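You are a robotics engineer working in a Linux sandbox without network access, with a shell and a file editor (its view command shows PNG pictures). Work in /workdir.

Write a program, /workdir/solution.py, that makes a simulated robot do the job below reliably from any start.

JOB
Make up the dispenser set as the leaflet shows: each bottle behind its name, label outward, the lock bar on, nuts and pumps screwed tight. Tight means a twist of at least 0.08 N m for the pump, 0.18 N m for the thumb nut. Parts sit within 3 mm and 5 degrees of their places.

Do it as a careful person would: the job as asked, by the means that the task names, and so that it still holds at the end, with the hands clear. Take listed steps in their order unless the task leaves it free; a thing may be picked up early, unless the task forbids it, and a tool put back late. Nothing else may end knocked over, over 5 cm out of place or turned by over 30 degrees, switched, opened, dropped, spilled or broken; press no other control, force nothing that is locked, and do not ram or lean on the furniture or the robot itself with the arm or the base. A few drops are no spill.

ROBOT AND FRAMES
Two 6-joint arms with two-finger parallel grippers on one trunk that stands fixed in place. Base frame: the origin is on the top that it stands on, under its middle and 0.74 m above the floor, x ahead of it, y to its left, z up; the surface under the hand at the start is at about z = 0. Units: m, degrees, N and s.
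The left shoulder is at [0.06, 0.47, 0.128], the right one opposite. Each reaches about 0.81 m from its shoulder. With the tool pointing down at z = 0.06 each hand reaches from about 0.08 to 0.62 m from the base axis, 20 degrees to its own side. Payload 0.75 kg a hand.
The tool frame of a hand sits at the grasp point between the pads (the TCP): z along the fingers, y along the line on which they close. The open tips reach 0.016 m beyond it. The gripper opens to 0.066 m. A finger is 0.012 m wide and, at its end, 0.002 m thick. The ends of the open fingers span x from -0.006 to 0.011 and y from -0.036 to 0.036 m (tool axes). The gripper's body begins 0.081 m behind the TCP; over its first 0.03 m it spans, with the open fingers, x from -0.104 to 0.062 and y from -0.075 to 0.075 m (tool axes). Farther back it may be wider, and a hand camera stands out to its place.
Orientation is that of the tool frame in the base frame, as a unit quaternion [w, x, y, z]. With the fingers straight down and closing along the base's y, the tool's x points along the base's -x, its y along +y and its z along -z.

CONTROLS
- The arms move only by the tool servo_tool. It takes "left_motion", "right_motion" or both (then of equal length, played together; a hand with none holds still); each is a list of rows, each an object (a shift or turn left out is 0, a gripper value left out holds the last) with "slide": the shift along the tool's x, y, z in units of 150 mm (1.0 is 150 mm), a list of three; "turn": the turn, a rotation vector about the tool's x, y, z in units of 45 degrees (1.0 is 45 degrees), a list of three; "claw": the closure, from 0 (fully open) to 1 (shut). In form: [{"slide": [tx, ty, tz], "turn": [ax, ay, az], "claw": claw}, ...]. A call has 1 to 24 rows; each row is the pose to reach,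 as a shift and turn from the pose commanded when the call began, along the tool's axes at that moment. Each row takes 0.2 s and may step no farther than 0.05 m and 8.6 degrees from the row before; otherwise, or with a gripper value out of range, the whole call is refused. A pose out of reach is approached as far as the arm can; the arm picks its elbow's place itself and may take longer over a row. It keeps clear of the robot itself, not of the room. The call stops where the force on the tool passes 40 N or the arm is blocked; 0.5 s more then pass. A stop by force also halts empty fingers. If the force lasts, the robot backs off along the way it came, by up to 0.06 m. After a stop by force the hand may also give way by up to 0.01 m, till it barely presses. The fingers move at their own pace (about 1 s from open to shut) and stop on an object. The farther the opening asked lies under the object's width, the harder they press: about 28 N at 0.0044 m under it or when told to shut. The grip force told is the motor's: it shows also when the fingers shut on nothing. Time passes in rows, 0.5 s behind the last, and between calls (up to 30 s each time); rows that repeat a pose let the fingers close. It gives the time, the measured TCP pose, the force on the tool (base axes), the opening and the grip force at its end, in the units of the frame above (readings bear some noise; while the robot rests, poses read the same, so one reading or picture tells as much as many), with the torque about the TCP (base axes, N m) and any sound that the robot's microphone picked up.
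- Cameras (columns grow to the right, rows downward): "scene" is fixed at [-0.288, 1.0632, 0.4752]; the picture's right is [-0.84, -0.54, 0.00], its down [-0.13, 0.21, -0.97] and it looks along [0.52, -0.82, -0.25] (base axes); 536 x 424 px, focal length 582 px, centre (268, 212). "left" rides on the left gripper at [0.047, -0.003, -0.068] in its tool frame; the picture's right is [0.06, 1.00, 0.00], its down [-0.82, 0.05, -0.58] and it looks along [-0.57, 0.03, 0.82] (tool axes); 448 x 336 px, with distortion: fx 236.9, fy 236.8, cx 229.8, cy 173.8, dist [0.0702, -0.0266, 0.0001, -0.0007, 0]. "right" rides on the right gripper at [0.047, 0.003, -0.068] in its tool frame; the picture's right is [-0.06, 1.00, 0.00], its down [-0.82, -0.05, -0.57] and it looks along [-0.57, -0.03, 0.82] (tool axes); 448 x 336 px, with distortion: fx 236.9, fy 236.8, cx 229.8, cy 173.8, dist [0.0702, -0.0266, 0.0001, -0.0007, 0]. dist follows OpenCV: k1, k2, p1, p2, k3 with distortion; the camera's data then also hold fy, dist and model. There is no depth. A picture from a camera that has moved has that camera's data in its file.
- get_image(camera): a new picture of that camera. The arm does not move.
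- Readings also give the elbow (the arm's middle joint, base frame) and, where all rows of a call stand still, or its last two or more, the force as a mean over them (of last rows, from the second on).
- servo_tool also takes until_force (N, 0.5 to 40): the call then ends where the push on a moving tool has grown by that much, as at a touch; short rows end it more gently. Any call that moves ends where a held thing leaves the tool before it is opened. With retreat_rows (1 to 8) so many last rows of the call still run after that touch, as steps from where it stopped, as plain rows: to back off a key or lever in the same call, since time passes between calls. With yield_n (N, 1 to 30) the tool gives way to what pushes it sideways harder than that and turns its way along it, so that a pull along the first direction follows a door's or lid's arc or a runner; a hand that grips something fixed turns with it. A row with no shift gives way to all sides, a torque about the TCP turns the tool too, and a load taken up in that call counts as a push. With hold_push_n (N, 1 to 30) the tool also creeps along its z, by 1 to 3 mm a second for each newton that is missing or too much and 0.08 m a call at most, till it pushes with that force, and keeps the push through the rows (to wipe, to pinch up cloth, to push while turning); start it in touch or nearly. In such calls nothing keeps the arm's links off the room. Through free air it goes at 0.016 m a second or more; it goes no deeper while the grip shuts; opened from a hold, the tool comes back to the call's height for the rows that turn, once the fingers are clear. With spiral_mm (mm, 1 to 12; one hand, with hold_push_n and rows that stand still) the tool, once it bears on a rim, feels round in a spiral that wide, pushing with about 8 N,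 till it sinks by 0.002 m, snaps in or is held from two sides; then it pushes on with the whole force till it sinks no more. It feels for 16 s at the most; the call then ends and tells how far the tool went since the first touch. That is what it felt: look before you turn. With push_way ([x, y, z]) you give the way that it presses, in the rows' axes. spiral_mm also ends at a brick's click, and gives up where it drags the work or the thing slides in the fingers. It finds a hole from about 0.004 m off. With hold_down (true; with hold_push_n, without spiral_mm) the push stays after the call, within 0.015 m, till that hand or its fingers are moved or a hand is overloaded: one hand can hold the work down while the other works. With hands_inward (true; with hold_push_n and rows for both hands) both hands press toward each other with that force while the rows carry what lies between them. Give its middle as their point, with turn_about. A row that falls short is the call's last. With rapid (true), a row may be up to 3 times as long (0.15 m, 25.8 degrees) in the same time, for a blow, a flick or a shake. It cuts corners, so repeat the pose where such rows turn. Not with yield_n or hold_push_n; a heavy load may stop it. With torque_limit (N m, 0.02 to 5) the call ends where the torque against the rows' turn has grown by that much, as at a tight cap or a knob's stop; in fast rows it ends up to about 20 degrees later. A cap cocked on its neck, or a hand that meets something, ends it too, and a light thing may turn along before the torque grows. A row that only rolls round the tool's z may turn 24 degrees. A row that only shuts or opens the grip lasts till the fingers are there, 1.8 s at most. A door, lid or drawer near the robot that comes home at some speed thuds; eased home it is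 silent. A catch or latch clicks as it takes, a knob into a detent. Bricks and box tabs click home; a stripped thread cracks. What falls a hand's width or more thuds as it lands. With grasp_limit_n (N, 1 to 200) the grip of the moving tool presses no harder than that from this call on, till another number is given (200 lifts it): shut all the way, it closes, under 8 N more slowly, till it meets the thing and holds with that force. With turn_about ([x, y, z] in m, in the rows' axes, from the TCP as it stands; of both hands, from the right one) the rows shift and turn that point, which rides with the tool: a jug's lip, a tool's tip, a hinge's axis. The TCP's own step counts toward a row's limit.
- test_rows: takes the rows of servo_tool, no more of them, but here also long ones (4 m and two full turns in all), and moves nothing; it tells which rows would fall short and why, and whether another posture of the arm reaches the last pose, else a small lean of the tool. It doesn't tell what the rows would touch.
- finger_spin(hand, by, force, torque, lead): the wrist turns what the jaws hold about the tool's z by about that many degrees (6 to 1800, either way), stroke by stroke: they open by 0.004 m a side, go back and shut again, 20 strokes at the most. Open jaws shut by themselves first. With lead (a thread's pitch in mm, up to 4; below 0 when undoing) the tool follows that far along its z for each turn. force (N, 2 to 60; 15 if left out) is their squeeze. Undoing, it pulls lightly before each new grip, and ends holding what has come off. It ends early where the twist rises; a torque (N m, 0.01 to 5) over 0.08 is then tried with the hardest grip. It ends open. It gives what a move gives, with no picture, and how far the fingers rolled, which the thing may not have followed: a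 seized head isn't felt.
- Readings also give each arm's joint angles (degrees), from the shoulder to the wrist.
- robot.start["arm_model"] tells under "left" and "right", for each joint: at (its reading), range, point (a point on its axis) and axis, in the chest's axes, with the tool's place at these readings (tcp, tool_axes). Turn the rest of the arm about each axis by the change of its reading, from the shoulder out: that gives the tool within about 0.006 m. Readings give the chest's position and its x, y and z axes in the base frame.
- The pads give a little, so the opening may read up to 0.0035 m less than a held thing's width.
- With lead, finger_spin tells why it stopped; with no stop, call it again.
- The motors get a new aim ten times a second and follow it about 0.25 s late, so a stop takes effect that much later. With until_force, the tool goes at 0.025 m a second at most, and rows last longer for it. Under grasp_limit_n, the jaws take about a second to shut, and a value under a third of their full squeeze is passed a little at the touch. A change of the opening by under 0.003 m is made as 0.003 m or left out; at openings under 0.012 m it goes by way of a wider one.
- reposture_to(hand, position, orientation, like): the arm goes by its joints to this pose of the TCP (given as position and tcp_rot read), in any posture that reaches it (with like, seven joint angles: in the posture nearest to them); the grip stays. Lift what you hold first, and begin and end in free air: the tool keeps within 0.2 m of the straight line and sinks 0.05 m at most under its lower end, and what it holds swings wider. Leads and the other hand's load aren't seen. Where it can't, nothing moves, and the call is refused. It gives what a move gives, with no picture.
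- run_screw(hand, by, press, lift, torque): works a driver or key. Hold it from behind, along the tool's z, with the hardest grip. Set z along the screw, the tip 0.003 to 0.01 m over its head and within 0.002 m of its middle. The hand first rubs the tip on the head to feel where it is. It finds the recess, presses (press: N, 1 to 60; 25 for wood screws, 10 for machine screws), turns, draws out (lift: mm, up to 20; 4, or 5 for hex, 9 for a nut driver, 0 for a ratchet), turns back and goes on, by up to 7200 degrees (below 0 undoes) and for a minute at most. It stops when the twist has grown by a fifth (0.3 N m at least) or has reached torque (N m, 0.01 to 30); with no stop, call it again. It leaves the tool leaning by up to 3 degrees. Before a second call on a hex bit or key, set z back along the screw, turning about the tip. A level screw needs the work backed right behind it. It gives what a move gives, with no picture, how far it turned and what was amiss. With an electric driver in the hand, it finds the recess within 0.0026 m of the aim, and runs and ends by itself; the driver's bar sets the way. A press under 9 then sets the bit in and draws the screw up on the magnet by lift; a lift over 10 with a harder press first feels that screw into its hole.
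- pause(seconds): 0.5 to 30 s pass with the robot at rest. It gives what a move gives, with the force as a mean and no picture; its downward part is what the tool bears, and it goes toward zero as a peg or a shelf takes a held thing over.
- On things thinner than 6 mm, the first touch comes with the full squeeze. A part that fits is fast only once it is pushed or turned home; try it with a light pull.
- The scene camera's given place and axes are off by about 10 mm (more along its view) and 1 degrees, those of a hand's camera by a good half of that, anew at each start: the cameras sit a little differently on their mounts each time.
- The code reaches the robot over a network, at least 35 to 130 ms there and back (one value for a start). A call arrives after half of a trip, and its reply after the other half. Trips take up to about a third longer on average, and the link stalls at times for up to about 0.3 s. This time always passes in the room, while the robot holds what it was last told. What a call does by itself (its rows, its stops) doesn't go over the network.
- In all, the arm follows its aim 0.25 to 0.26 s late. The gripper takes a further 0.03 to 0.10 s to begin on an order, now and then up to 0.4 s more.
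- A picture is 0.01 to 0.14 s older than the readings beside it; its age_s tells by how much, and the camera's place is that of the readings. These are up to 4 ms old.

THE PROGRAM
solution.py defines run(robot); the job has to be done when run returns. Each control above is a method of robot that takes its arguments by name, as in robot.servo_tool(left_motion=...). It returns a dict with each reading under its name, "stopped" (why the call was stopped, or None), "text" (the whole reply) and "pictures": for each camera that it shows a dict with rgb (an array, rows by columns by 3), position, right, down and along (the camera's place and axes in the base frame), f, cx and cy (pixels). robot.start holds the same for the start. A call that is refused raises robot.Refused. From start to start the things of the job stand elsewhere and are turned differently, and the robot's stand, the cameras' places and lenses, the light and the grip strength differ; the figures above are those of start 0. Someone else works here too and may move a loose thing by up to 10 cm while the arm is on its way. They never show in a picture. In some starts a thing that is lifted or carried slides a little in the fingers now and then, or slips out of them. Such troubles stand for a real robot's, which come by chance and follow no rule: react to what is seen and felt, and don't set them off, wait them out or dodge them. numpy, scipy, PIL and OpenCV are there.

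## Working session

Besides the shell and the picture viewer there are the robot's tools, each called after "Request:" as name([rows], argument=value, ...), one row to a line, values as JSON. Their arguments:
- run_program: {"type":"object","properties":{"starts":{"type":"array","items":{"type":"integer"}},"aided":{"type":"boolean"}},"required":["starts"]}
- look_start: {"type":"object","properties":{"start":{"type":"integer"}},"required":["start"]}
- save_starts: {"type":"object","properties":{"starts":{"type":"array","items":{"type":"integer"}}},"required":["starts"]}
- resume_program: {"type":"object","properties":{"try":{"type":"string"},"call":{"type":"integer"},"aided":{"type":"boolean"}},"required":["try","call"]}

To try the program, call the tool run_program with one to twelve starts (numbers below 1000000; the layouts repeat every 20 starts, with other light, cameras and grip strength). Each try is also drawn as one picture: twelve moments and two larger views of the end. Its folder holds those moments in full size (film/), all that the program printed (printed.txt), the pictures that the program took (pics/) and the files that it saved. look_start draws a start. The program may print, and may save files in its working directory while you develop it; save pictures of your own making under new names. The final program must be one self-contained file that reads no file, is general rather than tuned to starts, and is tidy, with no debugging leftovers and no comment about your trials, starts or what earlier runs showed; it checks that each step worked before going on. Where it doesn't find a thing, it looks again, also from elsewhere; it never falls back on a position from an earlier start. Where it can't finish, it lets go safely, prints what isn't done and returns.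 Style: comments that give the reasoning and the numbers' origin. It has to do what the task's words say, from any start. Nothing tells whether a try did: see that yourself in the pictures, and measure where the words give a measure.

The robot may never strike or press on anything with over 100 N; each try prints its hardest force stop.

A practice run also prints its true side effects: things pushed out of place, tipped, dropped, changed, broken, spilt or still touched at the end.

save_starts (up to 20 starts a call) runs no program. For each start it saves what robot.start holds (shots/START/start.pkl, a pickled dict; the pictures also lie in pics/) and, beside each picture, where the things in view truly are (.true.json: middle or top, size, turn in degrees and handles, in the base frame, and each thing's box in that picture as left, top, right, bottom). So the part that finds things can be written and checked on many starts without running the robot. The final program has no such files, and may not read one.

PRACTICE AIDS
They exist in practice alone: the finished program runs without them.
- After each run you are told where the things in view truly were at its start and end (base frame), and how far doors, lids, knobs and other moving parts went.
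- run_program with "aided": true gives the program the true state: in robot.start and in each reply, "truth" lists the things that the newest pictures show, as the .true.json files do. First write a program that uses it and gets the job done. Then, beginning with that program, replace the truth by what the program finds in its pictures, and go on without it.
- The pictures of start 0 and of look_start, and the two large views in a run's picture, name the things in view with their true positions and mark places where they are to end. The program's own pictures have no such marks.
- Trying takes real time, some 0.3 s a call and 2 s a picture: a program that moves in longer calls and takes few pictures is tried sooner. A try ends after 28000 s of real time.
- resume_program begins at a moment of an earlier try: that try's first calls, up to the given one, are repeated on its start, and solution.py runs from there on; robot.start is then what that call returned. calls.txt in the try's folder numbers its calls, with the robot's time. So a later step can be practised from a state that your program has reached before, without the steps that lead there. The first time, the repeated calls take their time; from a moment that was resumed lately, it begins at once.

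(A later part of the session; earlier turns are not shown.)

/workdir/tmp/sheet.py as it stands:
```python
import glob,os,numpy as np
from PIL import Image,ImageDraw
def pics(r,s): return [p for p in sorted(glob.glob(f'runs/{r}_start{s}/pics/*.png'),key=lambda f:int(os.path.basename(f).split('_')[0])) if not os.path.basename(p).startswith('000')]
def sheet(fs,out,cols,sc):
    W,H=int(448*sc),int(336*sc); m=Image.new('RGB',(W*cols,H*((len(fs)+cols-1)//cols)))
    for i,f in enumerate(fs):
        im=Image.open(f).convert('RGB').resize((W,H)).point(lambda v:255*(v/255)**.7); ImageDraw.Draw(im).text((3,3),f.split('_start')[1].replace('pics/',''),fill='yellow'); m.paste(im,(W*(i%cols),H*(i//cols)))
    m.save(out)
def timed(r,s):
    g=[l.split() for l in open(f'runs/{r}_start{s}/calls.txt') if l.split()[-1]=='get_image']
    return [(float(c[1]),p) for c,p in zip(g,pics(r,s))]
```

View /workdir/tmp/m.png

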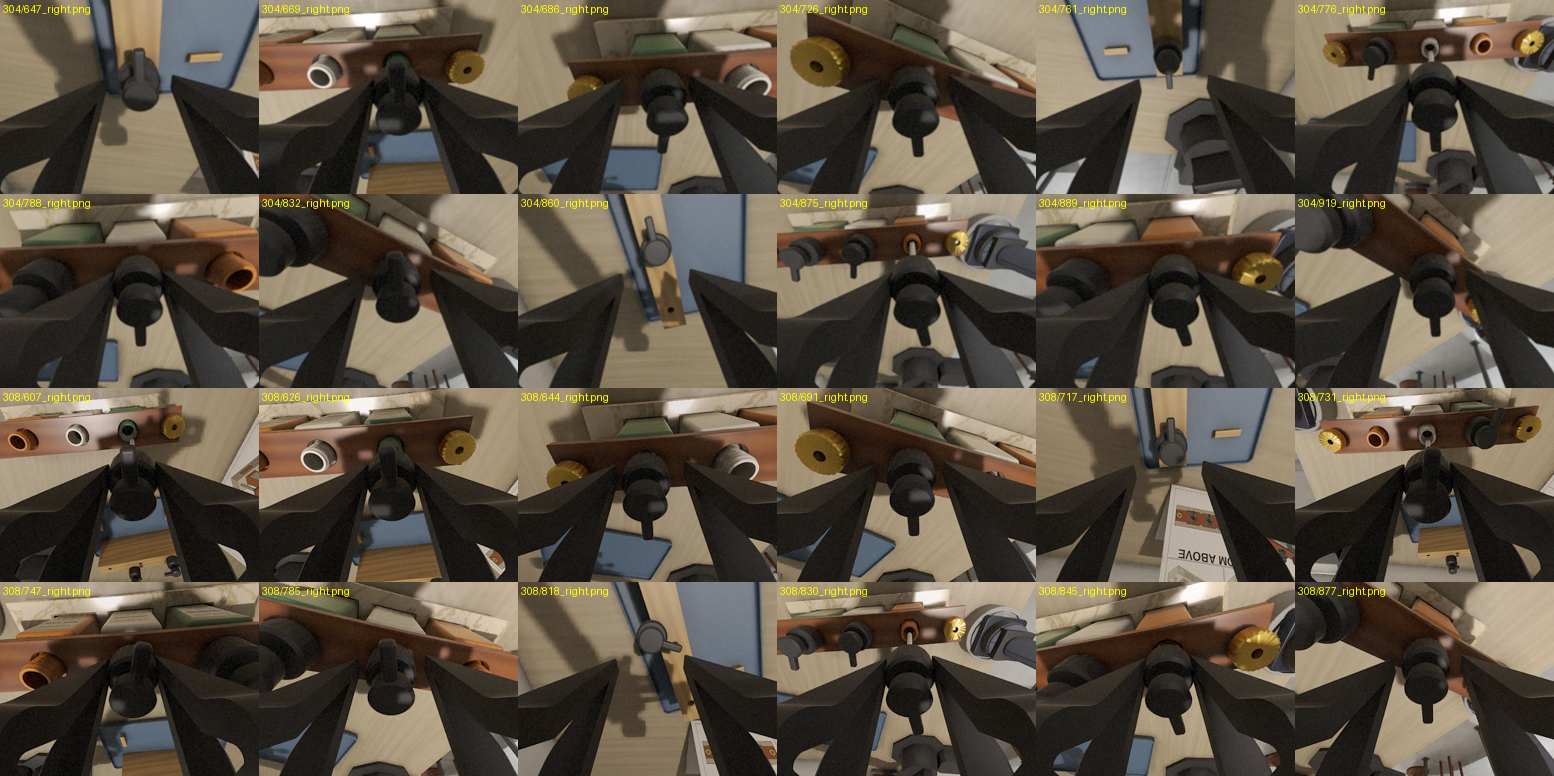

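Request:
run_program(starts=[312,313,314,315,316,317,318,319,424,428,433,437])

```text
start 312: the program ran to its end; ended at 1272 s after 725 calls; force stops 0; side effects: none; picture: runs/081_start312/film.png
truly, at the start (base frame, m): dispenser stand middle [0.32, 0.081, 0.064], turned 144.0 degrees; shampoo bottle middle [0.371, 0.352, 0.068], turned -89.0 degrees; conditioner bottle middle [0.471, 0.355, 0.068], turned -89.0 degrees; body wash bottle middle [0.271, 0.35, 0.068], turned -89.0 degrees; lock bar middle [0.346, -0.211, 0.024], turned 10.0 degrees; pump middle [0.273, -0.316, 0.074], turned -80.0 degrees; pump middle [0.356, -0.301, 0.074], turned -80.0 degrees; pump middle [0.44, -0.286, 0.074], turned -80.0 degrees; thumb nut middle [0.323, 0.266, 0.016], turned 1.0 degrees; thumb nut middle [0.423, 0.269, 0.016], turned 1.0 degrees; blue pump tray middle [0.354, -0.255, 0.047], turned -80.0 degrees; blue bottle tray middle [0.372, 0.317, 0.007], turned -89.0 degrees; dispenser leaflet middle [0.667, -0.104, 0.133], turned -97.0 degrees
truly, at the end (base frame, m): dispenser stand middle [0.235, -0.004, 0.064], turned -170.0 degrees; shampoo bottle middle [0.3, 0.007, 0.074], turned -171.0 degrees; conditioner bottle middle [0.235, -0.004, 0.074], turned -171.0 degrees; body wash bottle middle [0.17, -0.016, 0.074], turned -172.0 degrees; lock bar middle [0.234, -0.005, 0.112], turned 10.0 degrees; pump middle [0.299, 0.014, 0.1], turned -171.0 degrees; pump middle [0.169, -0.01, 0.1], turned -171.0 degrees; pump middle [0.236, 0.002, 0.1], turned 172.0 degrees; thumb nut middle [0.355, 0.017, 0.125], turned -114.0 degrees; thumb nut middle [0.115, -0.026, 0.125], turned -87.0 degrees; blue pump tray middle [0.354, -0.255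, 0.047], turned -80.0 degrees; blue bottle tray middle [0.372, 0.317, 0.007], turned -89.0 degrees; spindle middle [0.295, 0.64, 0.056], turned 0.0 degrees; divider middle [0.185, 0.643, 0.044], turned -90.0 degrees; spindle middle [0.295, 0.69, 0.056], turned 0.0 degrees; dispenser leaflet middle [0.667, -0.104, 0.133], turned -97.0 degrees
The dispenser set is made up.

start 313: the program ran to its end; ended at 1353 s after 767 calls; force stops 0; side effects: none; picture: runs/081_start313/film.png
truly, at the start (base frame, m): dispenser stand middle [0.312, 0.069, 0.064], turned 39.0 degrees; shampoo bottle middle [0.367, 0.349, 0.068], turned -93.0 degrees; conditioner bottle middle [0.467, 0.344, 0.068], turned -93.0 degrees; body wash bottle middle [0.267, 0.353, 0.068], turned -93.0 degrees; lock bar middle [0.346, -0.184, 0.024], turned 8.0 degrees; pump middle [0.268, -0.286, 0.074], turned -82.0 degrees; pump middle [0.352, -0.274, 0.074], turned -82.0 degrees; pump middle [0.436, -0.263, 0.074], turned -82.0 degrees; thumb nut middle [0.313, 0.266, 0.016], turned -3.0 degrees; thumb nut middle [0.413, 0.262, 0.016], turned -3.0 degrees; blue pump tray middle [0.352, -0.229, 0.047], turned -82.0 degrees; blue bottle tray middle [0.365, 0.314, 0.007], turned -93.0 degrees; dispenser leaflet middle [0.697, -0.014, 0.133], turned -104.0 degrees
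truly, at the end (base frame, m): dispenser stand middle [0.216, 0.004, 0.064], turned 9.0 degrees; shampoo bottle middle [0.151, -0.007, 0.074], turned 8.0 degrees; conditioner bottle middle [0.216, 0.004, 0.074], turned 8.0 degrees; body wash bottle middle [0.281, 0.015, 0.074], turned 8.0 degrees; lock bar middle [0.215, 0.003, 0.112], turned 10.0 degrees; pump middle [0.28, 0.008, 0.1], turned -7.0 degrees; pump middle [0.216, -0.002, 0.1], turned 8.0 degrees; pump middle [0.15, -0.013, 0.1], turned -5.0 degrees; thumb nut middle [0.095, -0.016, 0.125], turned -141.0 degrees; thumb nut middle [0.336, 0.024, 0.125], turned -73.0 degrees; blue pump tray middle [0.352, -0.229, 0.047], turned -82.0 degrees; blue bottle tray middle [0.365, 0.314, 0.007], turned -93.0 degrees
The dispenser set is made up.

start 314: the program ran to its end; ended at 1411 s after 818 calls; force stops 0; side effects: none; picture: runs/081_start314/film.png
truly, at the start (base frame, m): dispenser stand middle [0.323, -0.001, 0.064], turned -33.0 degrees; shampoo bottle middle [0.341, 0.388, 0.068], turned -89.0 degrees; conditioner bottle middle [0.441, 0.39, 0.068], turned -89.0 degrees; body wash bottle middle [0.241, 0.387, 0.068], turned -89.0 degrees; lock bar middle [0.372, -0.184, 0.024], turned 0.0 degrees; pump middle [0.28, -0.274, 0.074], turned -90.0 degrees; pump middle [0.365, -0.274, 0.074], turned -90.0 degrees; pump middle [0.453, -0.293, 0.074], turned -114.0 degrees; thumb nut middle [0.292, 0.303, 0.016], turned 1.0 degrees; thumb nut middle [0.392, 0.304, 0.016], turned 1.0 degrees; blue pump tray middle [0.372, -0.229, 0.047], turned -90.0 degrees; blue bottle tray middle [0.341, 0.354, 0.007], turned -89.0 degrees; dispenser leaflet middle [0.69, 0.081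, 0.133], turned -83.0 degrees
truly, at the end (base frame, m): dispenser stand middle [0.224, 0.005, 0.064], turned 10.0 degrees; shampoo bottle middle [0.159, -0.006, 0.074], turned 8.0 degrees; conditioner bottle middle [0.224, 0.005, 0.074], turned 8.0 degrees; body wash bottle middle [0.289, 0.016, 0.074], turned 9.0 degrees; lock bar middle [0.223, 0.004, 0.112], turned 10.0 degrees; pump middle [0.16, -0.013, 0.1], turned 8.0 degrees; pump middle [0.289, 0.009, 0.1], turned 1.0 degrees; pump middle [0.223, -0.002, 0.1], turned -7.0 degrees; thumb nut middle [0.344, 0.026, 0.125], turned -76.0 degrees; thumb nut middle [0.104, -0.016, 0.125], turned -82.0 degrees; blue pump tray middle [0.372, -0.229, 0.047], turned -90.0 degrees; blue bottle tray middle [0.341, 0.353, 0.007], turned -89.0 degrees; spindle middle [0.295, 0.64, 0.056], turned 0.0 degrees; divider middle [0.185, 0.643, 0.044], turned -90.0 degrees; spindle middle [0.295, 0.69, 0.056], turned 0.0 degrees; divider middle [0.185, 0.691, 0.044], turned -90.0 degrees
The dispenser set is made up.

start 315: the program ran to its end; ended at 1270 s after 740 calls; force stops 0; side effects: none; picture: runs/081_start315/film.png
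truly, at the start (base frame, m): dispenser stand middle [0.349, 0.014, 0.064], turned -178.0 degrees; shampoo bottle middle [0.377, 0.351, 0.068], turned -97.0 degrees; conditioner bottle middle [0.476, 0.338, 0.068], turned -97.0 degrees; body wash bottle middle [0.278, 0.364, 0.068], turned -97.0 degrees; lock bar middle [0.359, -0.166, 0.024], turned -2.0 degrees; pump middle [0.264, -0.252, 0.074], turned -92.0 degrees; pump middle [0.349, -0.255, 0.074], turned -92.0 degrees; pump middle [0.434, -0.259, 0.074], turned -92.0 degrees; thumb nut middle [0.316, 0.273, 0.016], turned -7.0 degrees; thumb nut middle [0.415, 0.26, 0.016], turned -7.0 degrees; blue pump tray middle [0.357, -0.211, 0.047], turned -92.0 degrees; blue bottle tray middle [0.372, 0.317, 0.007], turned -97.0 degrees; dispenser leaflet middle [0.685, 0.061, 0.133], turned -86.0 degrees
truly, at the end (base frame, m): dispenser stand middle [0.217, -0.005, 0.064], turned -172.0 degrees; shampoo bottle middle [0.282, 0.004, 0.074], turned -173.0 degrees; conditioner bottle middle [0.217, -0.005, 0.074], turned -174.0 degrees; body wash bottle middle [0.152, -0.014, 0.074], turned -174.0 degrees; lock bar middle [0.217, -0.004, 0.112], turned 8.0 degrees; pump middle [0.152, -0.008, 0.1], turned 176.0 degrees; pump middle [0.217, 0.001, 0.1], turned -174.0 degrees; pump middle [0.282, 0.01, 0.1], turned -173.0 degrees; thumb nut middle [0.338, 0.011, 0.125], turned -72.0 degrees; thumb nut middle [0.096, -0.022, 0.125], turned -103.0 degrees; blue pump tray middle [0.357, -0.211, 0.047], turned -92.0 degrees; blue bottle tray middle [0.372, 0.317, 0.007], turned -97.0 degrees; spindle middle [0.295, 0.64, 0.056], turned 0.0 degrees; divider middle [0.185, 0.643, 0.044], turned -90.0 degrees; spindle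 middle [0.295, 0.69, 0.056], turned 0.0 degrees; divider middle [0.185, 0.691, 0.044], turned -90.0 degrees
The dispenser set is made up.

start 316: the program ran to its end; ended at 1436 s after 820 calls; force stops 0; side effects: none; picture: runs/081_start316/film.png
truly, at the start (base frame, m): dispenser stand middle [0.326, 0.08, 0.064], turned 7.0 degrees; shampoo bottle middle [0.347, 0.359, 0.068], turned -70.0 degrees; conditioner bottle middle [0.441, 0.393, 0.068], turned -70.0 degrees; body wash bottle middle [0.253, 0.324, 0.068], turned -70.0 degrees; lock bar middle [0.341, -0.143, 0.024], turned 12.0 degrees; pump middle [0.354, -0.232, 0.074], turned -78.0 degrees; pump middle [0.437, -0.214, 0.074], turned -78.0 degrees; thumb nut middle [0.33, 0.261, 0.016], turned 20.0 degrees; thumb nut middle [0.423, 0.296, 0.016], turned 20.0 degrees; blue pump tray middle [0.351, -0.187, 0.047], turned -78.0 degrees; blue bottle tray middle [0.359, 0.326, 0.007], turned -70.0 degrees; dispenser leaflet middle [0.689, 0.027, 0.133], turned -94.0 degrees
truly, at the end (base frame, m): dispenser stand middle [0.218, 0.002, 0.064], turned 10.0 degrees; shampoo bottle middle [0.153, -0.009, 0.074], turned 9.0 degrees; conditioner bottle middle [0.218, 0.002, 0.074], turned 8.0 degrees; body wash bottle middle [0.282, 0.014, 0.074], turned 8.0 degrees; lock bar middle [0.218, 0.002, 0.112], turned 10.0 degrees; pump middle [0.217, -0.004, 0.1], turned -1.0 degrees; pump middle [0.282, 0.007, 0.1], turned -6.0 degrees; pump middle [0.152, -0.016, 0.1], turned -6.0 degrees; thumb nut middle [0.098, -0.019, 0.125], turned -14.0 degrees; thumb nut middle [0.338, 0.024, 0.125], turned -58.0 degrees; blue pump tray middle [0.351, -0.187, 0.047], turned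 -78.0 degrees; blue bottle tray middle [0.359, 0.326, 0.007], turned -70.0 degrees; spindle middle [0.295, 0.64, 0.056], turned 0.0 degrees; divider middle [0.185, 0.643, 0.044], turned -90.0 degrees; spindle middle [0.295, 0.69, 0.056], turned 0.0 degrees; divider middle [0.185, 0.691, 0.044], turned -90.0 degrees
The dispenser set is made up.

start 317: the program ran to its end; ended at 1299 s after 758 calls; force stops 0; side effects: none; picture: runs/081_start317/film.png
truly, at the start (base frame, m): dispenser stand middle [0.315, 0.015, 0.064], turned 75.0 degrees; shampoo bottle middle [0.38, 0.346, 0.068], turned -94.0 degrees; conditioner bottle middle [0.48, 0.34, 0.068], turned -94.0 degrees; body wash bottle middle [0.28, 0.352, 0.068], turned -94.0 degrees; lock bar middle [0.388, -0.198, 0.024], turned 0.0 degrees; pump middle [0.296, -0.288, 0.074], turned -90.0 degrees; pump middle [0.381, -0.288, 0.074], turned -90.0 degrees; pump middle [0.466, -0.289, 0.074], turned -90.0 degrees; thumb nut middle [0.325, 0.264, 0.016], turned -4.0 degrees; thumb nut middle [0.424, 0.258, 0.016], turned -4.0 degrees; blue pump tray middle [0.388, -0.243, 0.047], turned -90.0 degrees; blue bottle tray middle [0.378, 0.311, 0.007], turned -94.0 degrees; dispenser leaflet middle [0.677, 0.099, 0.133], turned -89.0 degrees
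truly, at the end (base frame, m): dispenser stand middle [0.228, 0.002, 0.064], turned 10.0 degrees; shampoo bottle middle [0.163, -0.009, 0.074], turned 8.0 degrees; conditioner bottle middle [0.229, 0.002, 0.074], turned 8.0 degrees; body wash bottle middle [0.293, 0.014, 0.074], turned 9.0 degrees; lock bar middle [0.228, 0.001, 0.112], turned 10.0 degrees; pump middle [0.293, 0.007, 0.1], turned 0.0 degrees; pump middle [0.228, -0.004, 0.1], turned -7.0 degrees; pump middle [0.163, -0.016, 0.1], turned -8.0 degrees; thumb nut middle [0.108, -0.019, 0.125], turned -63.0 degrees; thumb nut middle [0.349, 0.023, 0.125], turned -91.0 degrees; blue pump tray middle [0.388, -0.244, 0.047], turned -90.0 degrees; blue bottle tray middle [0.378, 0.311, 0.007], turned -94.0 degrees; spindle middle [0.295, 0.64, 0.056], turned 0.0 degrees; divider middle [0.185, 0.643, 0.044], turned -90.0 degrees; spindle middle [0.295, 0.69, 0.056], turned 0.0 degrees; dispenser leaflet middle [0.677, 0.099, 0.133], turned -89.0 degrees
The dispenser set is made up.

start 318: the program ran to its end; ended at 1439 s after 827 calls; force stops 0; side effects: none; picture: runs/081_start318/film.png
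truly, at the start (base frame, m): dispenser stand middle [0.433, 0.025, 0.064], turned 70.0 degrees; shampoo bottle middle [0.362, 0.36, 0.068], turned -88.0 degrees; conditioner bottle middle [0.462, 0.363, 0.068], turned -88.0 degrees; body wash bottle middle [0.262, 0.356, 0.068], turned -88.0 degrees; lock bar middle [0.348, -0.204, 0.024], turned 5.0 degrees; pump middle [0.265, -0.302, 0.074], turned -85.0 degrees; pump middle [0.349, -0.295, 0.074], turned -85.0 degrees; thumb nut middle [0.315, 0.273, 0.016], turned 2.0 degrees; thumb nut middle [0.415, 0.277, 0.016], turned 2.0 degrees; blue pump tray middle [0.352, -0.249, 0.047], turned -85.0 degrees; blue bottle tray middle [0.364, 0.325, 0.007], turned -88.0 degrees; dispenser leaflet middle [0.647, -0.031, 0.133], turned -95.0 degrees
truly, at the end (base frame, m): dispenser stand middle [0.225, 0.004, 0.064], turned 8.0 degrees; shampoo bottle middle [0.16, -0.005, 0.074], turned 7.0 degrees; conditioner bottle middle [0.225, 0.004, 0.074], turned 7.0 degrees; body wash bottle middle [0.29, 0.014, 0.074], turned 7.0 degrees; lock bar middle [0.225, 0.004, 0.112], turned 9.0 degrees; pump middle [0.29, 0.007, 0.1], turned -6.0 degrees; pump middle [0.225, -0.002, 0.1], turned -4.0 degrees; pump middle [0.161, -0.012, 0.1], turned 7.0 degrees; thumb nut middle [0.346, 0.022, 0.125], turned -57.0 degrees; thumb nut middle [0.104, -0.014, 0.125], turned -85.0 degrees; blue pump tray middle [0.352, -0.249, 0.047], turned -85.0 degrees; blue bottle tray middle [0.364, 0.325, 0.007], turned -88.0 degrees; dispenser leaflet middle [0.647, -0.031, 0.133], turned -95.0 degrees
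The dispenser set is made up.

start 319: the program ran to its end; ended at 1338 s after 795 calls; force stops 0; side effects: none; picture: runs/081_start319/film.png
truly, at the start (base frame, m): dispenser stand middle [0.417, 0.026, 0.064], turned 96.0 degrees; shampoo bottle middle [0.352, 0.341, 0.068], turned -87.0 degrees; conditioner bottle middle [0.452, 0.346, 0.068], turned -87.0 degrees; body wash bottle middle [0.252, 0.337, 0.068], turned -87.0 degrees; lock bar middle [0.368, -0.25, 0.024], turned 6.0 degrees; pump middle [0.285, -0.348, 0.074], turned -84.0 degrees; pump middle [0.37, -0.34, 0.074], turned -84.0 degrees; pump middle [0.455, -0.332, 0.074], turned -84.0 degrees; thumb nut middle [0.306, 0.254, 0.016], turned 3.0 degrees; thumb nut middle [0.406, 0.259, 0.016], turned 3.0 degrees; blue pump tray middle [0.372, -0.294, 0.047], turned -84.0 degrees; blue bottle tray middle [0.354, 0.306, 0.007], turned -87.0 degrees; dispenser leaflet middle [0.691, -0.048, 0.133], turned -100.0 degrees
truly, at the end (base frame, m): dispenser stand middle [0.213, -0.005, 0.064], turned 14.0 degrees; shampoo bottle middle [0.149, -0.02, 0.074], turned 12.0 degrees; conditioner bottle middle [0.213, -0.005, 0.074], turned 12.0 degrees; body wash bottle middle [0.277, 0.011, 0.074], turned 12.0 degrees; lock bar middle [0.213, -0.005, 0.112], turned 14.0 degrees; pump middle [0.213, -0.011, 0.1], turned 0.0 degrees; pump middle [0.278, 0.004, 0.1], turned 12.0 degrees; pump middle [0.15, -0.027, 0.1], turned 12.0 degrees; thumb nut middle [0.094, -0.033, 0.125], turned -54.0 degrees; thumb nut middle [0.332, 0.024, 0.125], turned -76.0 degrees; blue pump tray middle [0.372, -0.294, 0.047], turned -84.0 degrees; blue bottle tray middle [0.354, 0.306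, 0.007], turned -87.0 degrees
The dispenser set is made up.

start 424: the program ran to its end; ended at 1656 s after 1083 calls; force stops 0; side effects: none; picture: runs/081_start424/film.png
truly, at the start (base frame, m): dispenser stand middle [0.397, 0.026, 0.064], turned -111.0 degrees; shampoo bottle middle [0.363, 0.393, 0.068], turned -86.0 degrees; conditioner bottle middle [0.463, 0.401, 0.068], turned -86.0 degrees; body wash bottle middle [0.264, 0.385, 0.068], turned -86.0 degrees; lock bar middle [0.342, -0.236, 0.024], turned 12.0 degrees; pump middle [0.271, -0.343, 0.074], turned -78.0 degrees; pump middle [0.355, -0.325, 0.074], turned -78.0 degrees; thumb nut middle [0.32, 0.305, 0.016], turned 4.0 degrees; thumb nut middle [0.42, 0.312, 0.016], turned 4.0 degrees; blue pump tray middle [0.351, -0.28, 0.047], turned -78.0 degrees; blue bottle tray middle [0.366, 0.358, 0.007], turned -86.0 degrees; dispenser leaflet middle [0.656, 0.11, 0.133], turned -92.0 degrees
truly, at the end (base frame, m): dispenser stand middle [0.215, 0.003, 0.064], turned -172.0 degrees; shampoo bottle middle [0.28, 0.013, 0.074], turned -174.0 degrees; conditioner bottle middle [0.215, 0.003, 0.074], turned -174.0 degrees; body wash bottle middle [0.149, -0.006, 0.074], turned -174.0 degrees; lock bar middle [0.214, 0.003, 0.112], turned 8.0 degrees; pump middle [0.214, 0.01, 0.1], turned -174.0 degrees; pump middle [0.281, 0.019, 0.1], turned 172.0 degrees; pump middle [0.15, 0.001, 0.1], turned 171.0 degrees; thumb nut middle [0.094, -0.013, 0.125], turned -65.0 degrees; thumb nut middle [0.335, 0.02, 0.125], turned -80.0 degrees; blue pump tray middle [0.351, -0.28, 0.047], turned -78.0 degrees; blue bottle tray middle [0.366, 0.358, 0.007], turned -86.0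 degrees; spindle middle [0.295, 0.64, 0.056], turned 0.0 degrees; dispenser leaflet middle [0.656, 0.11, 0.133], turned -92.0 degrees
The dispenser set is made up.

start 428: the program ran to its end; ended at 1430 s after 834 calls; force stops 0; side effects: none; picture: runs/081_start428/film.png
truly, at the start (base frame, m): dispenser stand middle [0.373, 0.028, 0.064], turned -148.0 degrees; shampoo bottle middle [0.364, 0.379, 0.068], turned -99.0 degrees; conditioner bottle middle [0.463, 0.364, 0.068], turned -99.0 degrees; body wash bottle middle [0.265, 0.394, 0.068], turned -99.0 degrees; lock bar middle [0.338, -0.231, 0.024], turned 18.0 degrees; pump middle [0.277, -0.344, 0.074], turned -72.0 degrees; pump middle [0.354, -0.336, 0.074], turned 162.0 degrees; thumb nut middle [0.302, 0.303, 0.016], turned -9.0 degrees; thumb nut middle [0.401, 0.288, 0.016], turned -9.0 degrees; blue pump tray middle [0.351, -0.274, 0.047], turned -72.0 degrees; blue bottle tray middle [0.359, 0.345, 0.007], turned -99.0 degrees; dispenser leaflet middle [0.651, -0.053, 0.133], turned -91.0 degrees
truly, at the end (base frame, m): dispenser stand middle [0.215, 0.004, 0.064], turned -169.0 degrees; shampoo bottle middle [0.28, 0.017, 0.074], turned -169.0 degrees; conditioner bottle middle [0.215, 0.004, 0.074], turned -171.0 degrees; body wash bottle middle [0.15, -0.009, 0.074], turned -171.0 degrees; lock bar middle [0.216, 0.004, 0.112], turned 11.0 degrees; pump middle [0.282, 0.023, 0.1], turned 166.0 degrees; pump middle [0.149, -0.002, 0.1], turned -172.0 degrees; pump middle [0.215, 0.01, 0.1], turned 175.0 degrees; thumb nut middle [0.095, -0.02, 0.125], turned -92.0 degrees; thumb nut middle [0.334, 0.027, 0.125], turned -103.0 degrees; blue pump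 tray middle [0.351, -0.274, 0.047], turned -72.0 degrees; blue bottle tray middle [0.359, 0.345, 0.007], turned -99.0 degrees; spindle middle [0.295, 0.64, 0.056], turned 0.0 degrees; dispenser leaflet middle [0.651, -0.053, 0.133], turned -91.0 degrees
The dispenser set is made up.

start 433: the program ran to its end; ended at 1384 s after 839 calls; force stops 0; side effects: none; picture: runs/081_start433/film.png
truly, at the start (base frame, m): dispenser stand middle [0.312, 0.069, 0.064], turned 39.0 degrees; shampoo bottle middle [0.367, 0.349, 0.068], turned -93.0 degrees; conditioner bottle middle [0.467, 0.344, 0.068], turned -93.0 degrees; body wash bottle middle [0.267, 0.353, 0.068], turned -93.0 degrees; lock bar middle [0.346, -0.184, 0.024], turned 8.0 degrees; pump middle [0.268, -0.286, 0.074], turned -82.0 degrees; pump middle [0.352, -0.274, 0.074], turned -82.0 degrees; thumb nut middle [0.313, 0.266, 0.016], turned -3.0 degrees; thumb nut middle [0.413, 0.262, 0.016], turned -3.0 degrees; blue pump tray middle [0.352, -0.229, 0.047], turned -82.0 degrees; blue bottle tray middle [0.365, 0.314, 0.007], turned -93.0 degrees; dispenser leaflet middle [0.697, -0.014, 0.133], turned -104.0 degrees
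truly, at the end (base frame, m): dispenser stand middle [0.217, 0.004, 0.064], turned 9.0 degrees; shampoo bottle middle [0.152, -0.007, 0.074], turned 7.0 degrees; conditioner bottle middle [0.217, 0.004, 0.074], turned 8.0 degrees; body wash bottle middle [0.282, 0.015, 0.074], turned 8.0 degrees; lock bar middle [0.217, 0.003, 0.112], turned 9.0 degrees; pump middle [0.282, 0.008, 0.1], turned -7.0 degrees; pump middle [0.217, -0.002, 0.1], turned -6.0 degrees; pump middle [0.151, -0.013, 0.1], turned -8.0 degrees; thumb nut middle [0.097, -0.016, 0.125], turned -93.0 degrees; thumb nut middle [0.338, 0.024, 0.125], turned -89.0 degrees; blue pump tray middle [0.352, -0.229, 0.047], turned -82.0 degrees; blue bottle tray middle [0.365, 0.314, 0.007], turned -93.0 degrees
The dispenser set is made up.

start 437: the program ran to its end; ended at 1434 s after 819 calls; force stops 0; side effects: none; picture: runs/081_start437/film.png
truly, at the start (base frame, m): dispenser stand middle [0.315, 0.015, 0.064], turned 75.0 degrees; shampoo bottle middle [0.38, 0.346, 0.068], turned -94.0 degrees; conditioner bottle middle [0.48, 0.34, 0.068], turned -94.0 degrees; body wash bottle middle [0.28, 0.352, 0.068], turned -94.0 degrees; lock bar middle [0.388, -0.198, 0.024], turned 0.0 degrees; pump middle [0.296, -0.288, 0.074], turned -90.0 degrees; pump middle [0.381, -0.288, 0.074], turned -90.0 degrees; pump middle [0.466, -0.289, 0.074], turned -90.0 degrees; thumb nut middle [0.325, 0.264, 0.016], turned -4.0 degrees; thumb nut middle [0.424, 0.258, 0.016], turned -4.0 degrees; blue pump tray middle [0.388, -0.243, 0.047], turned -90.0 degrees; blue bottle tray middle [0.378, 0.311, 0.007], turned -94.0 degrees; dispenser leaflet middle [0.677, 0.099,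 0.133], turned -89.0 degrees
truly, at the end (base frame, m): dispenser stand middle [0.216, -0.002, 0.064], turned 8.0 degrees; shampoo bottle middle [0.151, -0.012, 0.074], turned 7.0 degrees; conditioner bottle middle [0.216, -0.002, 0.074], turned 7.0 degrees; body wash bottle middle [0.282, 0.007, 0.074], turned 6.0 degrees; lock bar middle [0.216, -0.003, 0.112], turned 8.0 degrees; pump middle [0.152, -0.018, 0.1], turned 6.0 degrees; pump middle [0.281, 0.001, 0.1], turned -9.0 degrees; pump middle [0.216, -0.009, 0.1], turned -7.0 degrees; thumb nut middle [0.096, -0.02, 0.125], turned -67.0 degrees; thumb nut middle [0.337, 0.016, 0.125], turned -88.0 degrees; blue pump tray middle [0.388, -0.243, 0.047], turned -90.0 degrees; blue bottle tray middle [0.378, 0.311, 0.007], turned -94.0 degrees; spindle middle [0.295, 0.64, 0.056], turned 0.0 degrees; divider middle [0.185, 0.643, 0.044], turned -90.0 degrees; spindle middle [0.295, 0.69, 0.056], turned 0.0 degrees; dispenser leaflet middle [0.677, 0.099, 0.133], turned -89.0 degrees
The dispenser set is made up.
```

```bash
cd /workdir; python3 - <<'E'
import sys; sys.path.insert(0,'tmp')
from sheet import *
for r,S in (('080',range(300,312)),('081',[312,313,314,315,316,317,318,319,424,428,433,437])):
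  for s in S:
    c=[l.split() for l in open(f'runs/{r}_start{s}/calls.txt')]
    T=[(int(x[0]),round(float(x[1]))) for x in c if x[-1]=='test_rows'][::2]
    n=[t[0] for t in T]+[int(c[-1][0])]
    print(s,'first',n[0],'calls per part',np.diff(n),'reposture',sum(x[-1]=='reposture_to' for x in c),[t[1] for t in T])
tp=timed('081',424)
sel=[p for t,p in tp if 430<t<1180]; print(len(sel)); sheet(sel[::max(1,len(sel)//42+1)],'tmp/m.png',7,.5)
E
```

```text
300 first 244 calls per part [111 120 108  99  63] reposture 14 [389, 583, 805, 987, 1154]
301 first 246 calls per part [103 118 101 105  69] reposture 16 [393, 578, 801, 972, 1150]
302 first 242 calls per part [107 125 103 103  76] reposture 14 [397, 607, 842, 1026, 1202]
303 first 300 calls per part [107 118 108  97  62] reposture 18 [495, 688, 907, 1095, 1274]
304 first 299 calls per part [202 123 109 100  71] reposture 18 [462, 777, 1018, 1210, 1389]
305 first 264 calls per part [117 120 102  97  63] reposture 16 [390, 587, 818, 995, 1171]
306 first 264 calls per part [105 115 104  99  71] reposture 16 [416, 608, 834, 1016, 1187]
307 first 257 calls per part [120 113 108  96  67] reposture 17 [414, 626, 844, 1027, 1198]
308 first 297 calls per part [166 123 108  96  68] reposture 18 [444, 741, 978, 1163, 1337]
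309 first 267 calls per part [127 131 108 105  65] reposture 16 [427, 661, 900, 1088, 1272]
310 first 253 calls per part [105 135 101 105  67] reposture 16 [411, 604, 852, 1033, 1221]
311 first 282 calls per part [128 113 110  96  71] reposture 15 [436, 659, 880, 1072, 1250]
312 first 231 calls per part [117 118 100  93  66] reposture 13 [367, 580, 817, 989, 1162]
313 first 276 calls per part [105 114 102 102  68] reposture 15 [470, 671, 890, 1068, 1244]
314 first 321 calls per part [107 116 106 103  65] reposture 18 [522, 713, 936, 1124, 1303]
315 first 236 calls per part [106 123 105 101  69] reposture 14 [383, 573, 808, 977, 1157]
316 first 325 calls per part [106 119 103  99  68] reposture 18 [549, 743, 970, 1150, 1324]
317 first 274 calls per part [106 120  97 101  60] reposture 16 [441, 639, 862, 1034, 1204]
318 first 291 calls per part [109 146 102 111  68] reposture 19 [500, 718, 976, 1150, 1333]
319 first 255 calls per part [125 135 111  98  71] reposture 16 [419, 631, 870, 1061, 1230]
424 first 243 calls per part [253 117 187 112 109  62] reposture 28 [377, 733, 874, 1178, 1368, 1548]
428 first 305 calls per part [131 120 110  99  69] reposture 17 [500, 723, 952, 1137, 1316]
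433 first 298 calls per part [151 120 101 102  67] reposture 18 [465, 705, 925, 1098, 1276]
437 first 255 calls per part [181 113 107  98  65] reposture 19 [416, 741, 970, 1156, 1328]
60
```

View /workdir/tmp/m.png

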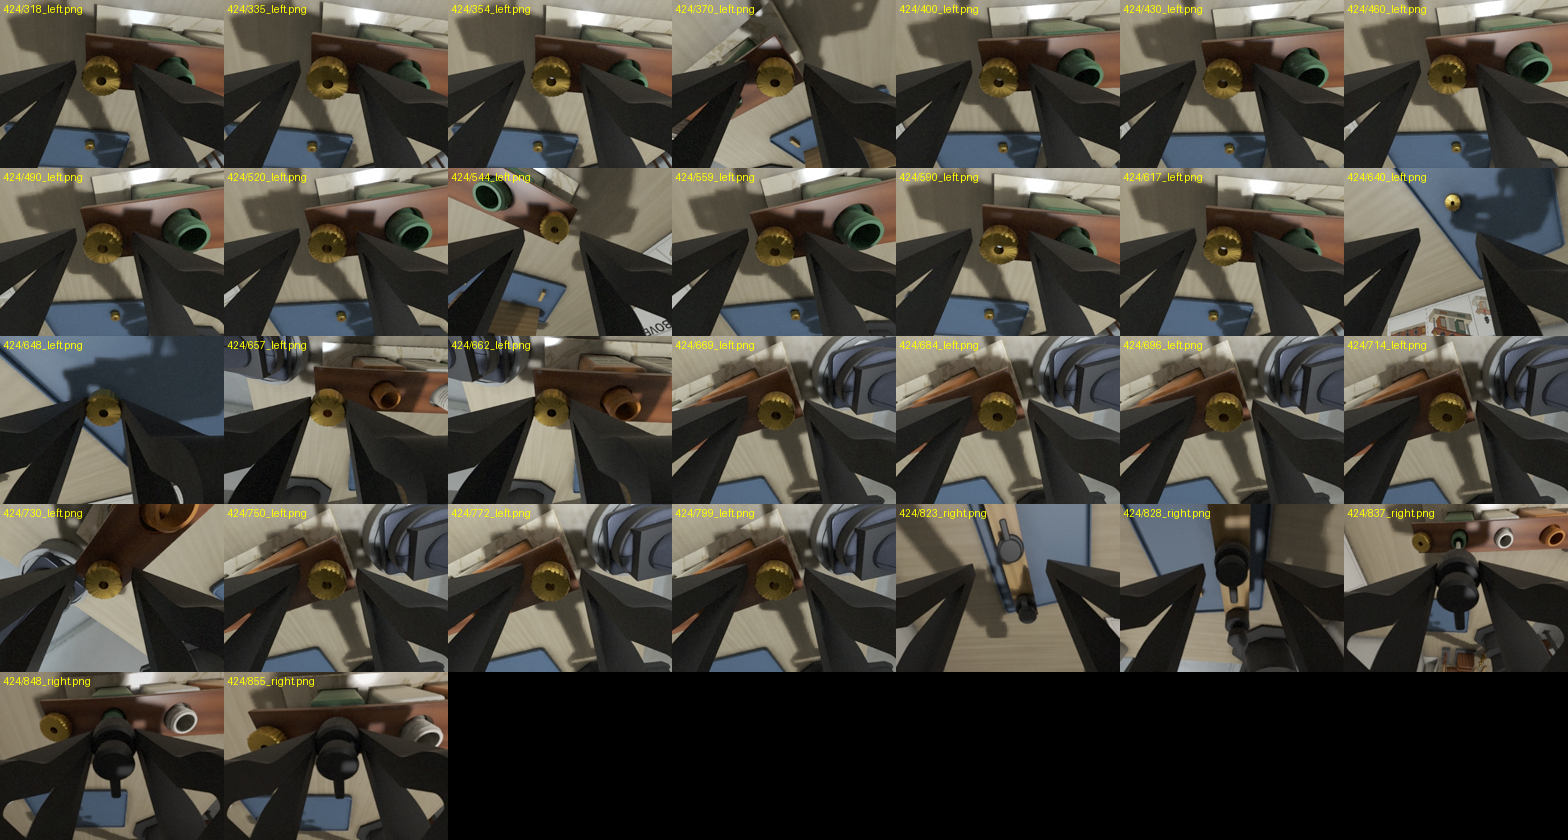

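```bash
cd /workdir; grep -l finger_spin dev/*.py; for f in runs/0[5-7]*_start*/dev.txt; do sq=$(grep -m1 gripped $f | sed "s/.*squeeze': //;s/}//"); echo "$sq $f"; done | sort -n | head -24; ls NOTES* notes* *.md 2>/dev/null
```

```text
dev/e19.py
19.3 runs/077_start241/dev.txt
19.6 runs/068_start241/dev.txt
19.6 runs/075_start241/dev.txt
19.9 runs/052_start223/dev.txt
19.9 runs/064_start241/dev.txt
19.9 runs/076_start241/dev.txt
20.0 runs/067_start241/dev.txt
20.0 runs/070_start241/dev.txt
20.1 runs/071_start241/dev.txt
20.2 runs/061_start241/dev.txt
20.2 runs/063_start241/dev.txt
20.2 runs/074_start241/dev.txt
20.4 runs/060_start241/dev.txt
20.4 runs/062_start241/dev.txt
20.5 runs/057_start229/dev.txt
20.8 runs/051_start210/dev.txt
20.9 runs/075_start257/dev.txt
21.0 runs/060_start245/dev.txt
21.0 runs/074_start257/dev.txt
21.1 runs/073_start257/dev.txt
21.7 runs/050_start207/dev.txt
22.1 runs/052_start225/dev.txt
22.5 runs/078_start102/dev.txt
22.6 runs/051_start219/dev.txt
```

```bash
cd /workdir; for r in 077_start241 076_start241 075_start241 074_start241 052_start223 057_start229 051_start210 075_start257 060_start245; do echo == $r; grep "tighten\|screwed" runs/$r/dev.txt | head -12 | cut -c1-200; done
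```

```text
== 077_start241
344 tighten {'twists': [0.0, 0.12, 0.17, 0.19, 0.18, 0.15], 'friction': 0.11}
370 tighten {'twists': [0.0, 0.14, 0.16, 0.12, 0.11, 0.12, 0.05, -0.02, 0.0, 0.07, 0.07, 0.09], 'friction': 0.11}
396 tighten {'twists': [0.0, 0.17, 0.09, 0.06, 0.06, 0.03, -0.02, -0.03, 0.02, 0.1, 0.16, 0.18], 'friction': 0.11}
426 tighten {'twists': [0.0, 0.11, 0.13, 0.08, 0.07, 0.08, 0.02, -0.02, 0.0, 0.13, 0.19, 0.17], 'friction': 0.11}
451 tighten {'twists': [0.0, 0.13, 0.12, 0.12, 0.07, 0.08, 0.01, 0.0, -0.04, 0.04, 0.11, 0.16], 'friction': 0.11}
474 tighten {'twists': [0.0, 0.12, 0.18, 0.13, 0.06, 0.1, 0.0, 0.0, -0.07, -0.02, 0.11, 0.16], 'friction': 0.11}
534 tighten {'twists': [0.0, 0.18, 0.15, 0.11, 0.07, 0.06, 0.07, -0.01, -0.05, 0.03, 0.12, 0.19], 'friction': 0.11}
558 tighten {'twists': [0.0, 0.11, 0.14, 0.15, 0.13, 0.05, 0.04, 0.02, 0.06, 0.13, 0.21, 0.2], 'friction': 0.11}
581 tighten {'twists': [0.0, 0.17, 0.12, 0.1, 0.09, 0.06, 0.05, -0.01, 0.08, 0.11, 0.18, 0.13], 'friction': 0.11}
607 tighten {'twists': [0.0, 0.18, 0.15, 0.11, 0.07, 0.01, 0.03, 0.0, 0.0, 0.07, 0.15, 0.18], 'friction': 0.11}
633 tighten {'twists': [0.0, 0.15, 0.17, 0.14, 0.08, 0.05, 0.01, 0.0, 0.02, 0.07, 0.18, 0.18], 'friction': 0.11}
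658 tighten {'twists': [0.0, 0.17, 0.12, 0.11, 0.1, 0.06, 0.09, 0.0, -0.03, 0.05, 0.13, 0.2], 'friction': 0.11}
== 076_start241
365 tighten {'twists': [0.0, 0.17, 0.21, 0.18, 0.16], 'friction': 0.09}
390 tighten {'twists': [0.0, 0.14, 0.05, 0.09, 0.03, 0.01, -0.03, 0.02, 0.16, 0.16, 0.15, 0.13], 'friction': 0.09}
415 tighten {'twists': [0.0, 0.14, 0.07, 0.09, 0.07, 0.06, 0.01, -0.04, 0.09, 0.14, 0.19, 0.14], 'friction': 0.09}
444 tighten {'twists': [0.0, 0.18, 0.17, 0.13, 0.11, 0.02, 0.02, 0.04, 0.03, 0.03, 0.09, 0.11], 'friction': 0.09}
445 screwed {'total': 2328.2402}
571 tighten {'twists': [0.0, 0.22, 0.15, 0.16, 0.13, 0.09, 0.02, 0.04, -0.01, 0.03, 0.11, 0.23], 'friction': 0.09}
598 tighten {'twists': [0.0, 0.18, 0.18, 0.1, 0.15, 0.14, 0.11, 0.04, 0.03, -0.08, -0.08, 0.16], 'friction': 0.09}
624 tighten {'twists': [0.0, 0.16, 0.16, 0.12, 0.11, 0.07, 0.1, 0.04, 0.02, -0.01, 0.11, 0.16], 'friction': 0.09}
652 tighten {'twists': [0.0, 0.12, 0.19, 0.14, 0.14, 0.06, 0.07, 0.1, 0.02, 0.02, 0.01, 0.16], 'friction': 0.09}
653 screwed {'total': 2373.4627}
767 tighten {'twists': [0.0, 0.13, 0.19], 'friction': 0.11}
768 screwed {'total': 728.9702}
== 075_start241
405 tighten {'twists': [0.0, 0.16, 0.17, 0.1, 0.16, 0.14, 0.15], 'friction': 0.1}
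425 tighten {'twists': [0.0, 0.11, 0.19, 0.2, 0.15, 0.17], 'friction': 0.1}
451 tighten {'twists': [0.0, 0.13, 0.19, 0.1, 0.13, 0.13, 0.04, 0.11, 0.04, 0.03, 0.02, 0.11], 'friction': 0.1}
477 tighten {'twists': [0.0, 0.13, 0.17, 0.13, 0.11, 0.13, 0.09, 0.07, 0.01, 0.03, 0.04, 0.09], 'friction': 0.1}
504 tighten {'twists': [0.0, 0.14, 0.13, 0.17, 0.13, 0.14, 0.04, 0.04, 0.01, 0.0, 0.06, 0.18], 'friction': 0.1}
505 screwed {'total': 2359.0281}
628 tighten {'twists': [0.0, 0.055, 0.135, 0.135, 0.165, 0.175, 0.225, 0.125, 0.105, 0.115, 0.135, 0.045], 'friction': 0.095}
654 tighten {'twists': [0.0, 0.135, 0.175, 0.135, 0.095, 0.085, 0.125, 0.035, 0.065, -0.005, -0.005, 0.165], 'friction': 0.095}
685 tighten {'twists': [0.0, 0.135, 0.185, 0.155, 0.175, 0.135, 0.095, 0.075, 0.055, 0.025, 0.085, 0.135], 'friction': 0.095}
714 tighten {'twists': [0.0, 0.145, 0.175, 0.155, 0.145, 0.115, 0.135, 0.025, 0.065, -0.035, 0.035, 0.115], 'friction': 0.095}
739 tighten {'twists': [0.0, 0.175, 0.195, 0.125, 0.135, 0.155, 0.205], 'friction': 0.095}
740 screwed {'total': 2278.8729}
== 074_start241
== 052_start223
376 tighten {'twists': [0.0, 0.21, 0.14, 0.17, 0.13, 0.14, 0.04, 0.02, 0.0, 0.03, 0.09, 0.1], 'friction': 0.09}
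404 tighten {'twists': [0.0, 0.15, 0.19, 0.07, 0.09, 0.11, 0.05, 0.0, 0.0, 0.12, 0.18, 0.21], 'friction': 0.09}
430 tighten {'twists': [0.0, 0.22, 0.19, 0.13, 0.1, 0.09, 0.09, 0.05, 0.0, 0.02, 0.15, 0.24], 'friction': 0.09}
431 screwed {'total': 2292.0244}
571 tighten {'twists': [0.0, 0.22, 0.28, 0.14, 0.1, 0.09, 0.11, 0.08, 0.05, -0.02, 0.08, 0.15], 'friction': 0.11}
572 screwed {'total': 2235.8697}
673 tighten {'twists': [0.0, 0.145, 0.115, 0.115, 0.155, 0.095, 0.245], 'friction': 0.095}
674 screwed {'total': 732.5648}
779 tighten {'twists': [0.0, 0.1, 0.12, 0.11, 0.12, 0.12, 0.0, 0.2], 'friction': 0.09}
780 screwed {'total': 751.0285}
880 tighten {'twists': [0.0, 0.09, 0.11, 0.13, 0.15, 0.19], 'friction': 0.09}
881 screwed {'total': 739.1266}
== 057_start229
328 tighten {'twists': [0.0, 0.22, 0.25, 0.21, 0.15], 'friction': 0.12}
329 screwed {'total': 2199.7674}
434 tighten {'twists': [0.0, 0.215, 0.165, 0.175, 0.185], 'friction': 0.115}
453 tighten {'twists': [0.0, 0.155, 0.235, 0.215, 0.245], 'friction': 0.115}
454 screwed {'total': 2219.1992}
572 tighten {'twists': [0.0, 0.13, 0.15, 0.01, 0.29], 'friction': 0.1}
573 screwed {'total': 752.787}
679 tighten {'twists': [0.0, 0.11, 0.1, 0.2], 'friction': 0.1}
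680 screwed {'total': 738.787}
789 tighten {'twists': [0.0, 0.09, 0.09, 0.1, 0.1, 0.13, 0.37], 'friction': 0.1}
790 screwed {'total': 732.9178}
== 051_start210
337 tighten {'twists': [0.0, 0.11, 0.17, 0.2, 0.24, 0.21], 'friction': 0.11}
362 tighten {'twists': [0.0, 0.13, 0.08, 0.07, 0.04, 0.02, 0.04, 0.13, 0.2, 0.2, 0.2, 0.23], 'friction': 0.11}
388 tighten {'twists': [0.0, 0.17, 0.12, 0.15, 0.11, 0.03, 0.06, 0.03, 0.15, 0.12, 0.19], 'friction': 0.11}
389 screwed {'total': 2258.4829}
492 tighten {'twists': [0.0, 0.15, 0.18, 0.19, 0.23], 'friction': 0.1}
510 tighten {'twists': [0.0, 0.15, 0.31, 0.26, 0.21], 'friction': 0.1}
511 screwed {'total': 2259.5129}
613 tighten {'twists': [0.0, 0.21], 'friction': 0.11}
614 screwed {'total': 738.8246}
711 tighten {'twists': [0.0, 0.185], 'friction': 0.115}
712 screwed {'total': 726.5582}
812 tighten {'twists': [0.0, 0.1, 0.12, 0.15, 0.11, 0.22], 'friction': 0.11}
== 075_start257
353 tighten {'twists': [0.0, 0.2, 0.22, 0.19, 0.03, 0.13, 0.12, -0.02, 0.04, 0.0, 0.01, 0.11], 'friction': 0.09}
382 tighten {'twists': [0.0, 0.14, 0.17, 0.06, 0.07, 0.05, 0.04, 0.02, -0.03, 0.06, 0.17, 0.2], 'friction': 0.09}
409 tighten {'twists': [0.0, 0.21, 0.18, 0.16, 0.1, 0.09, 0.01, 0.07, -0.02, 0.0, 0.03, 0.21], 'friction': 0.09}
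410 screwed {'total': 2292.6835}
540 tighten {'twists': [0.0, 0.165, 0.195, 0.155, 0.115, 0.125, 0.105, 0.055, 0.035, 0.015, 0.005, 0.105], 'friction': 0.095}
567 tighten {'twists': [0.0, 0.155, 0.125, 0.135, 0.105, 0.095, 0.085, 0.045, -0.015, -0.025, 0.065, 0.145], 'friction': 0.095}
595 tighten {'twists': [0.0, 0.085, 0.025, 0.035, 0.015, 0.065, 0.175, 0.185, 0.085, 0.145, 0.095, 0.075], 'friction': 0.095}
624 tighten {'twists': [0.0, 0.055, 0.025, -0.055, -0.045, 0.055, 0.175, 0.205, 0.185, 0.115, 0.085, 0.045], 'friction': 0.095}
625 screwed {'total': 2331.9368}
740 tighten {'twists': [0.0, 0.1, 0.1, 0.12, 0.18], 'friction': 0.08}
741 screwed {'total': 721.9515}
855 tighten {'twists': [0.0, 0.08, 0.1, 0.1, 0.11, 0.13, 0.17], 'friction': 0.1}
== 060_start245
316 tighten {'twists': [0.0, 0.18, 0.19, 0.18, 0.14, 0.08, 0.12, 0.07, 0.07, 0.1, 0.15], 'friction': 0.11}
342 tighten {'twists': [0.0, 0.17, 0.16, 0.11, 0.08, 0.06, 0.08, 0.03, 0.05, 0.09, 0.13, 0.21], 'friction': 0.11}
367 tighten {'twists': [0.0, 0.23, 0.19, 0.18, 0.12, 0.13, 0.1, 0.08, 0.05, -0.06, 0.08, 0.16], 'friction': 0.11}
368 screwed {'total': 2290.3946}
470 tighten {'twists': [0.0, 0.17, 0.26, 0.23, 0.21], 'friction': 0.11}
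471 screwed {'total': 2207.284}
578 tighten {'twists': [0.0, 0.21], 'friction': 0.09}
579 screwed {'total': 733.263}
679 tighten {'twists': [0.0, 0.18], 'friction': 0.08}
680 screwed {'total': 729.4068}
783 tighten {'twists': [0.0, 0.15, 0.13, 0.16, 0.22], 'friction': 0.08}
784 screwed {'total': 738.8985}
```

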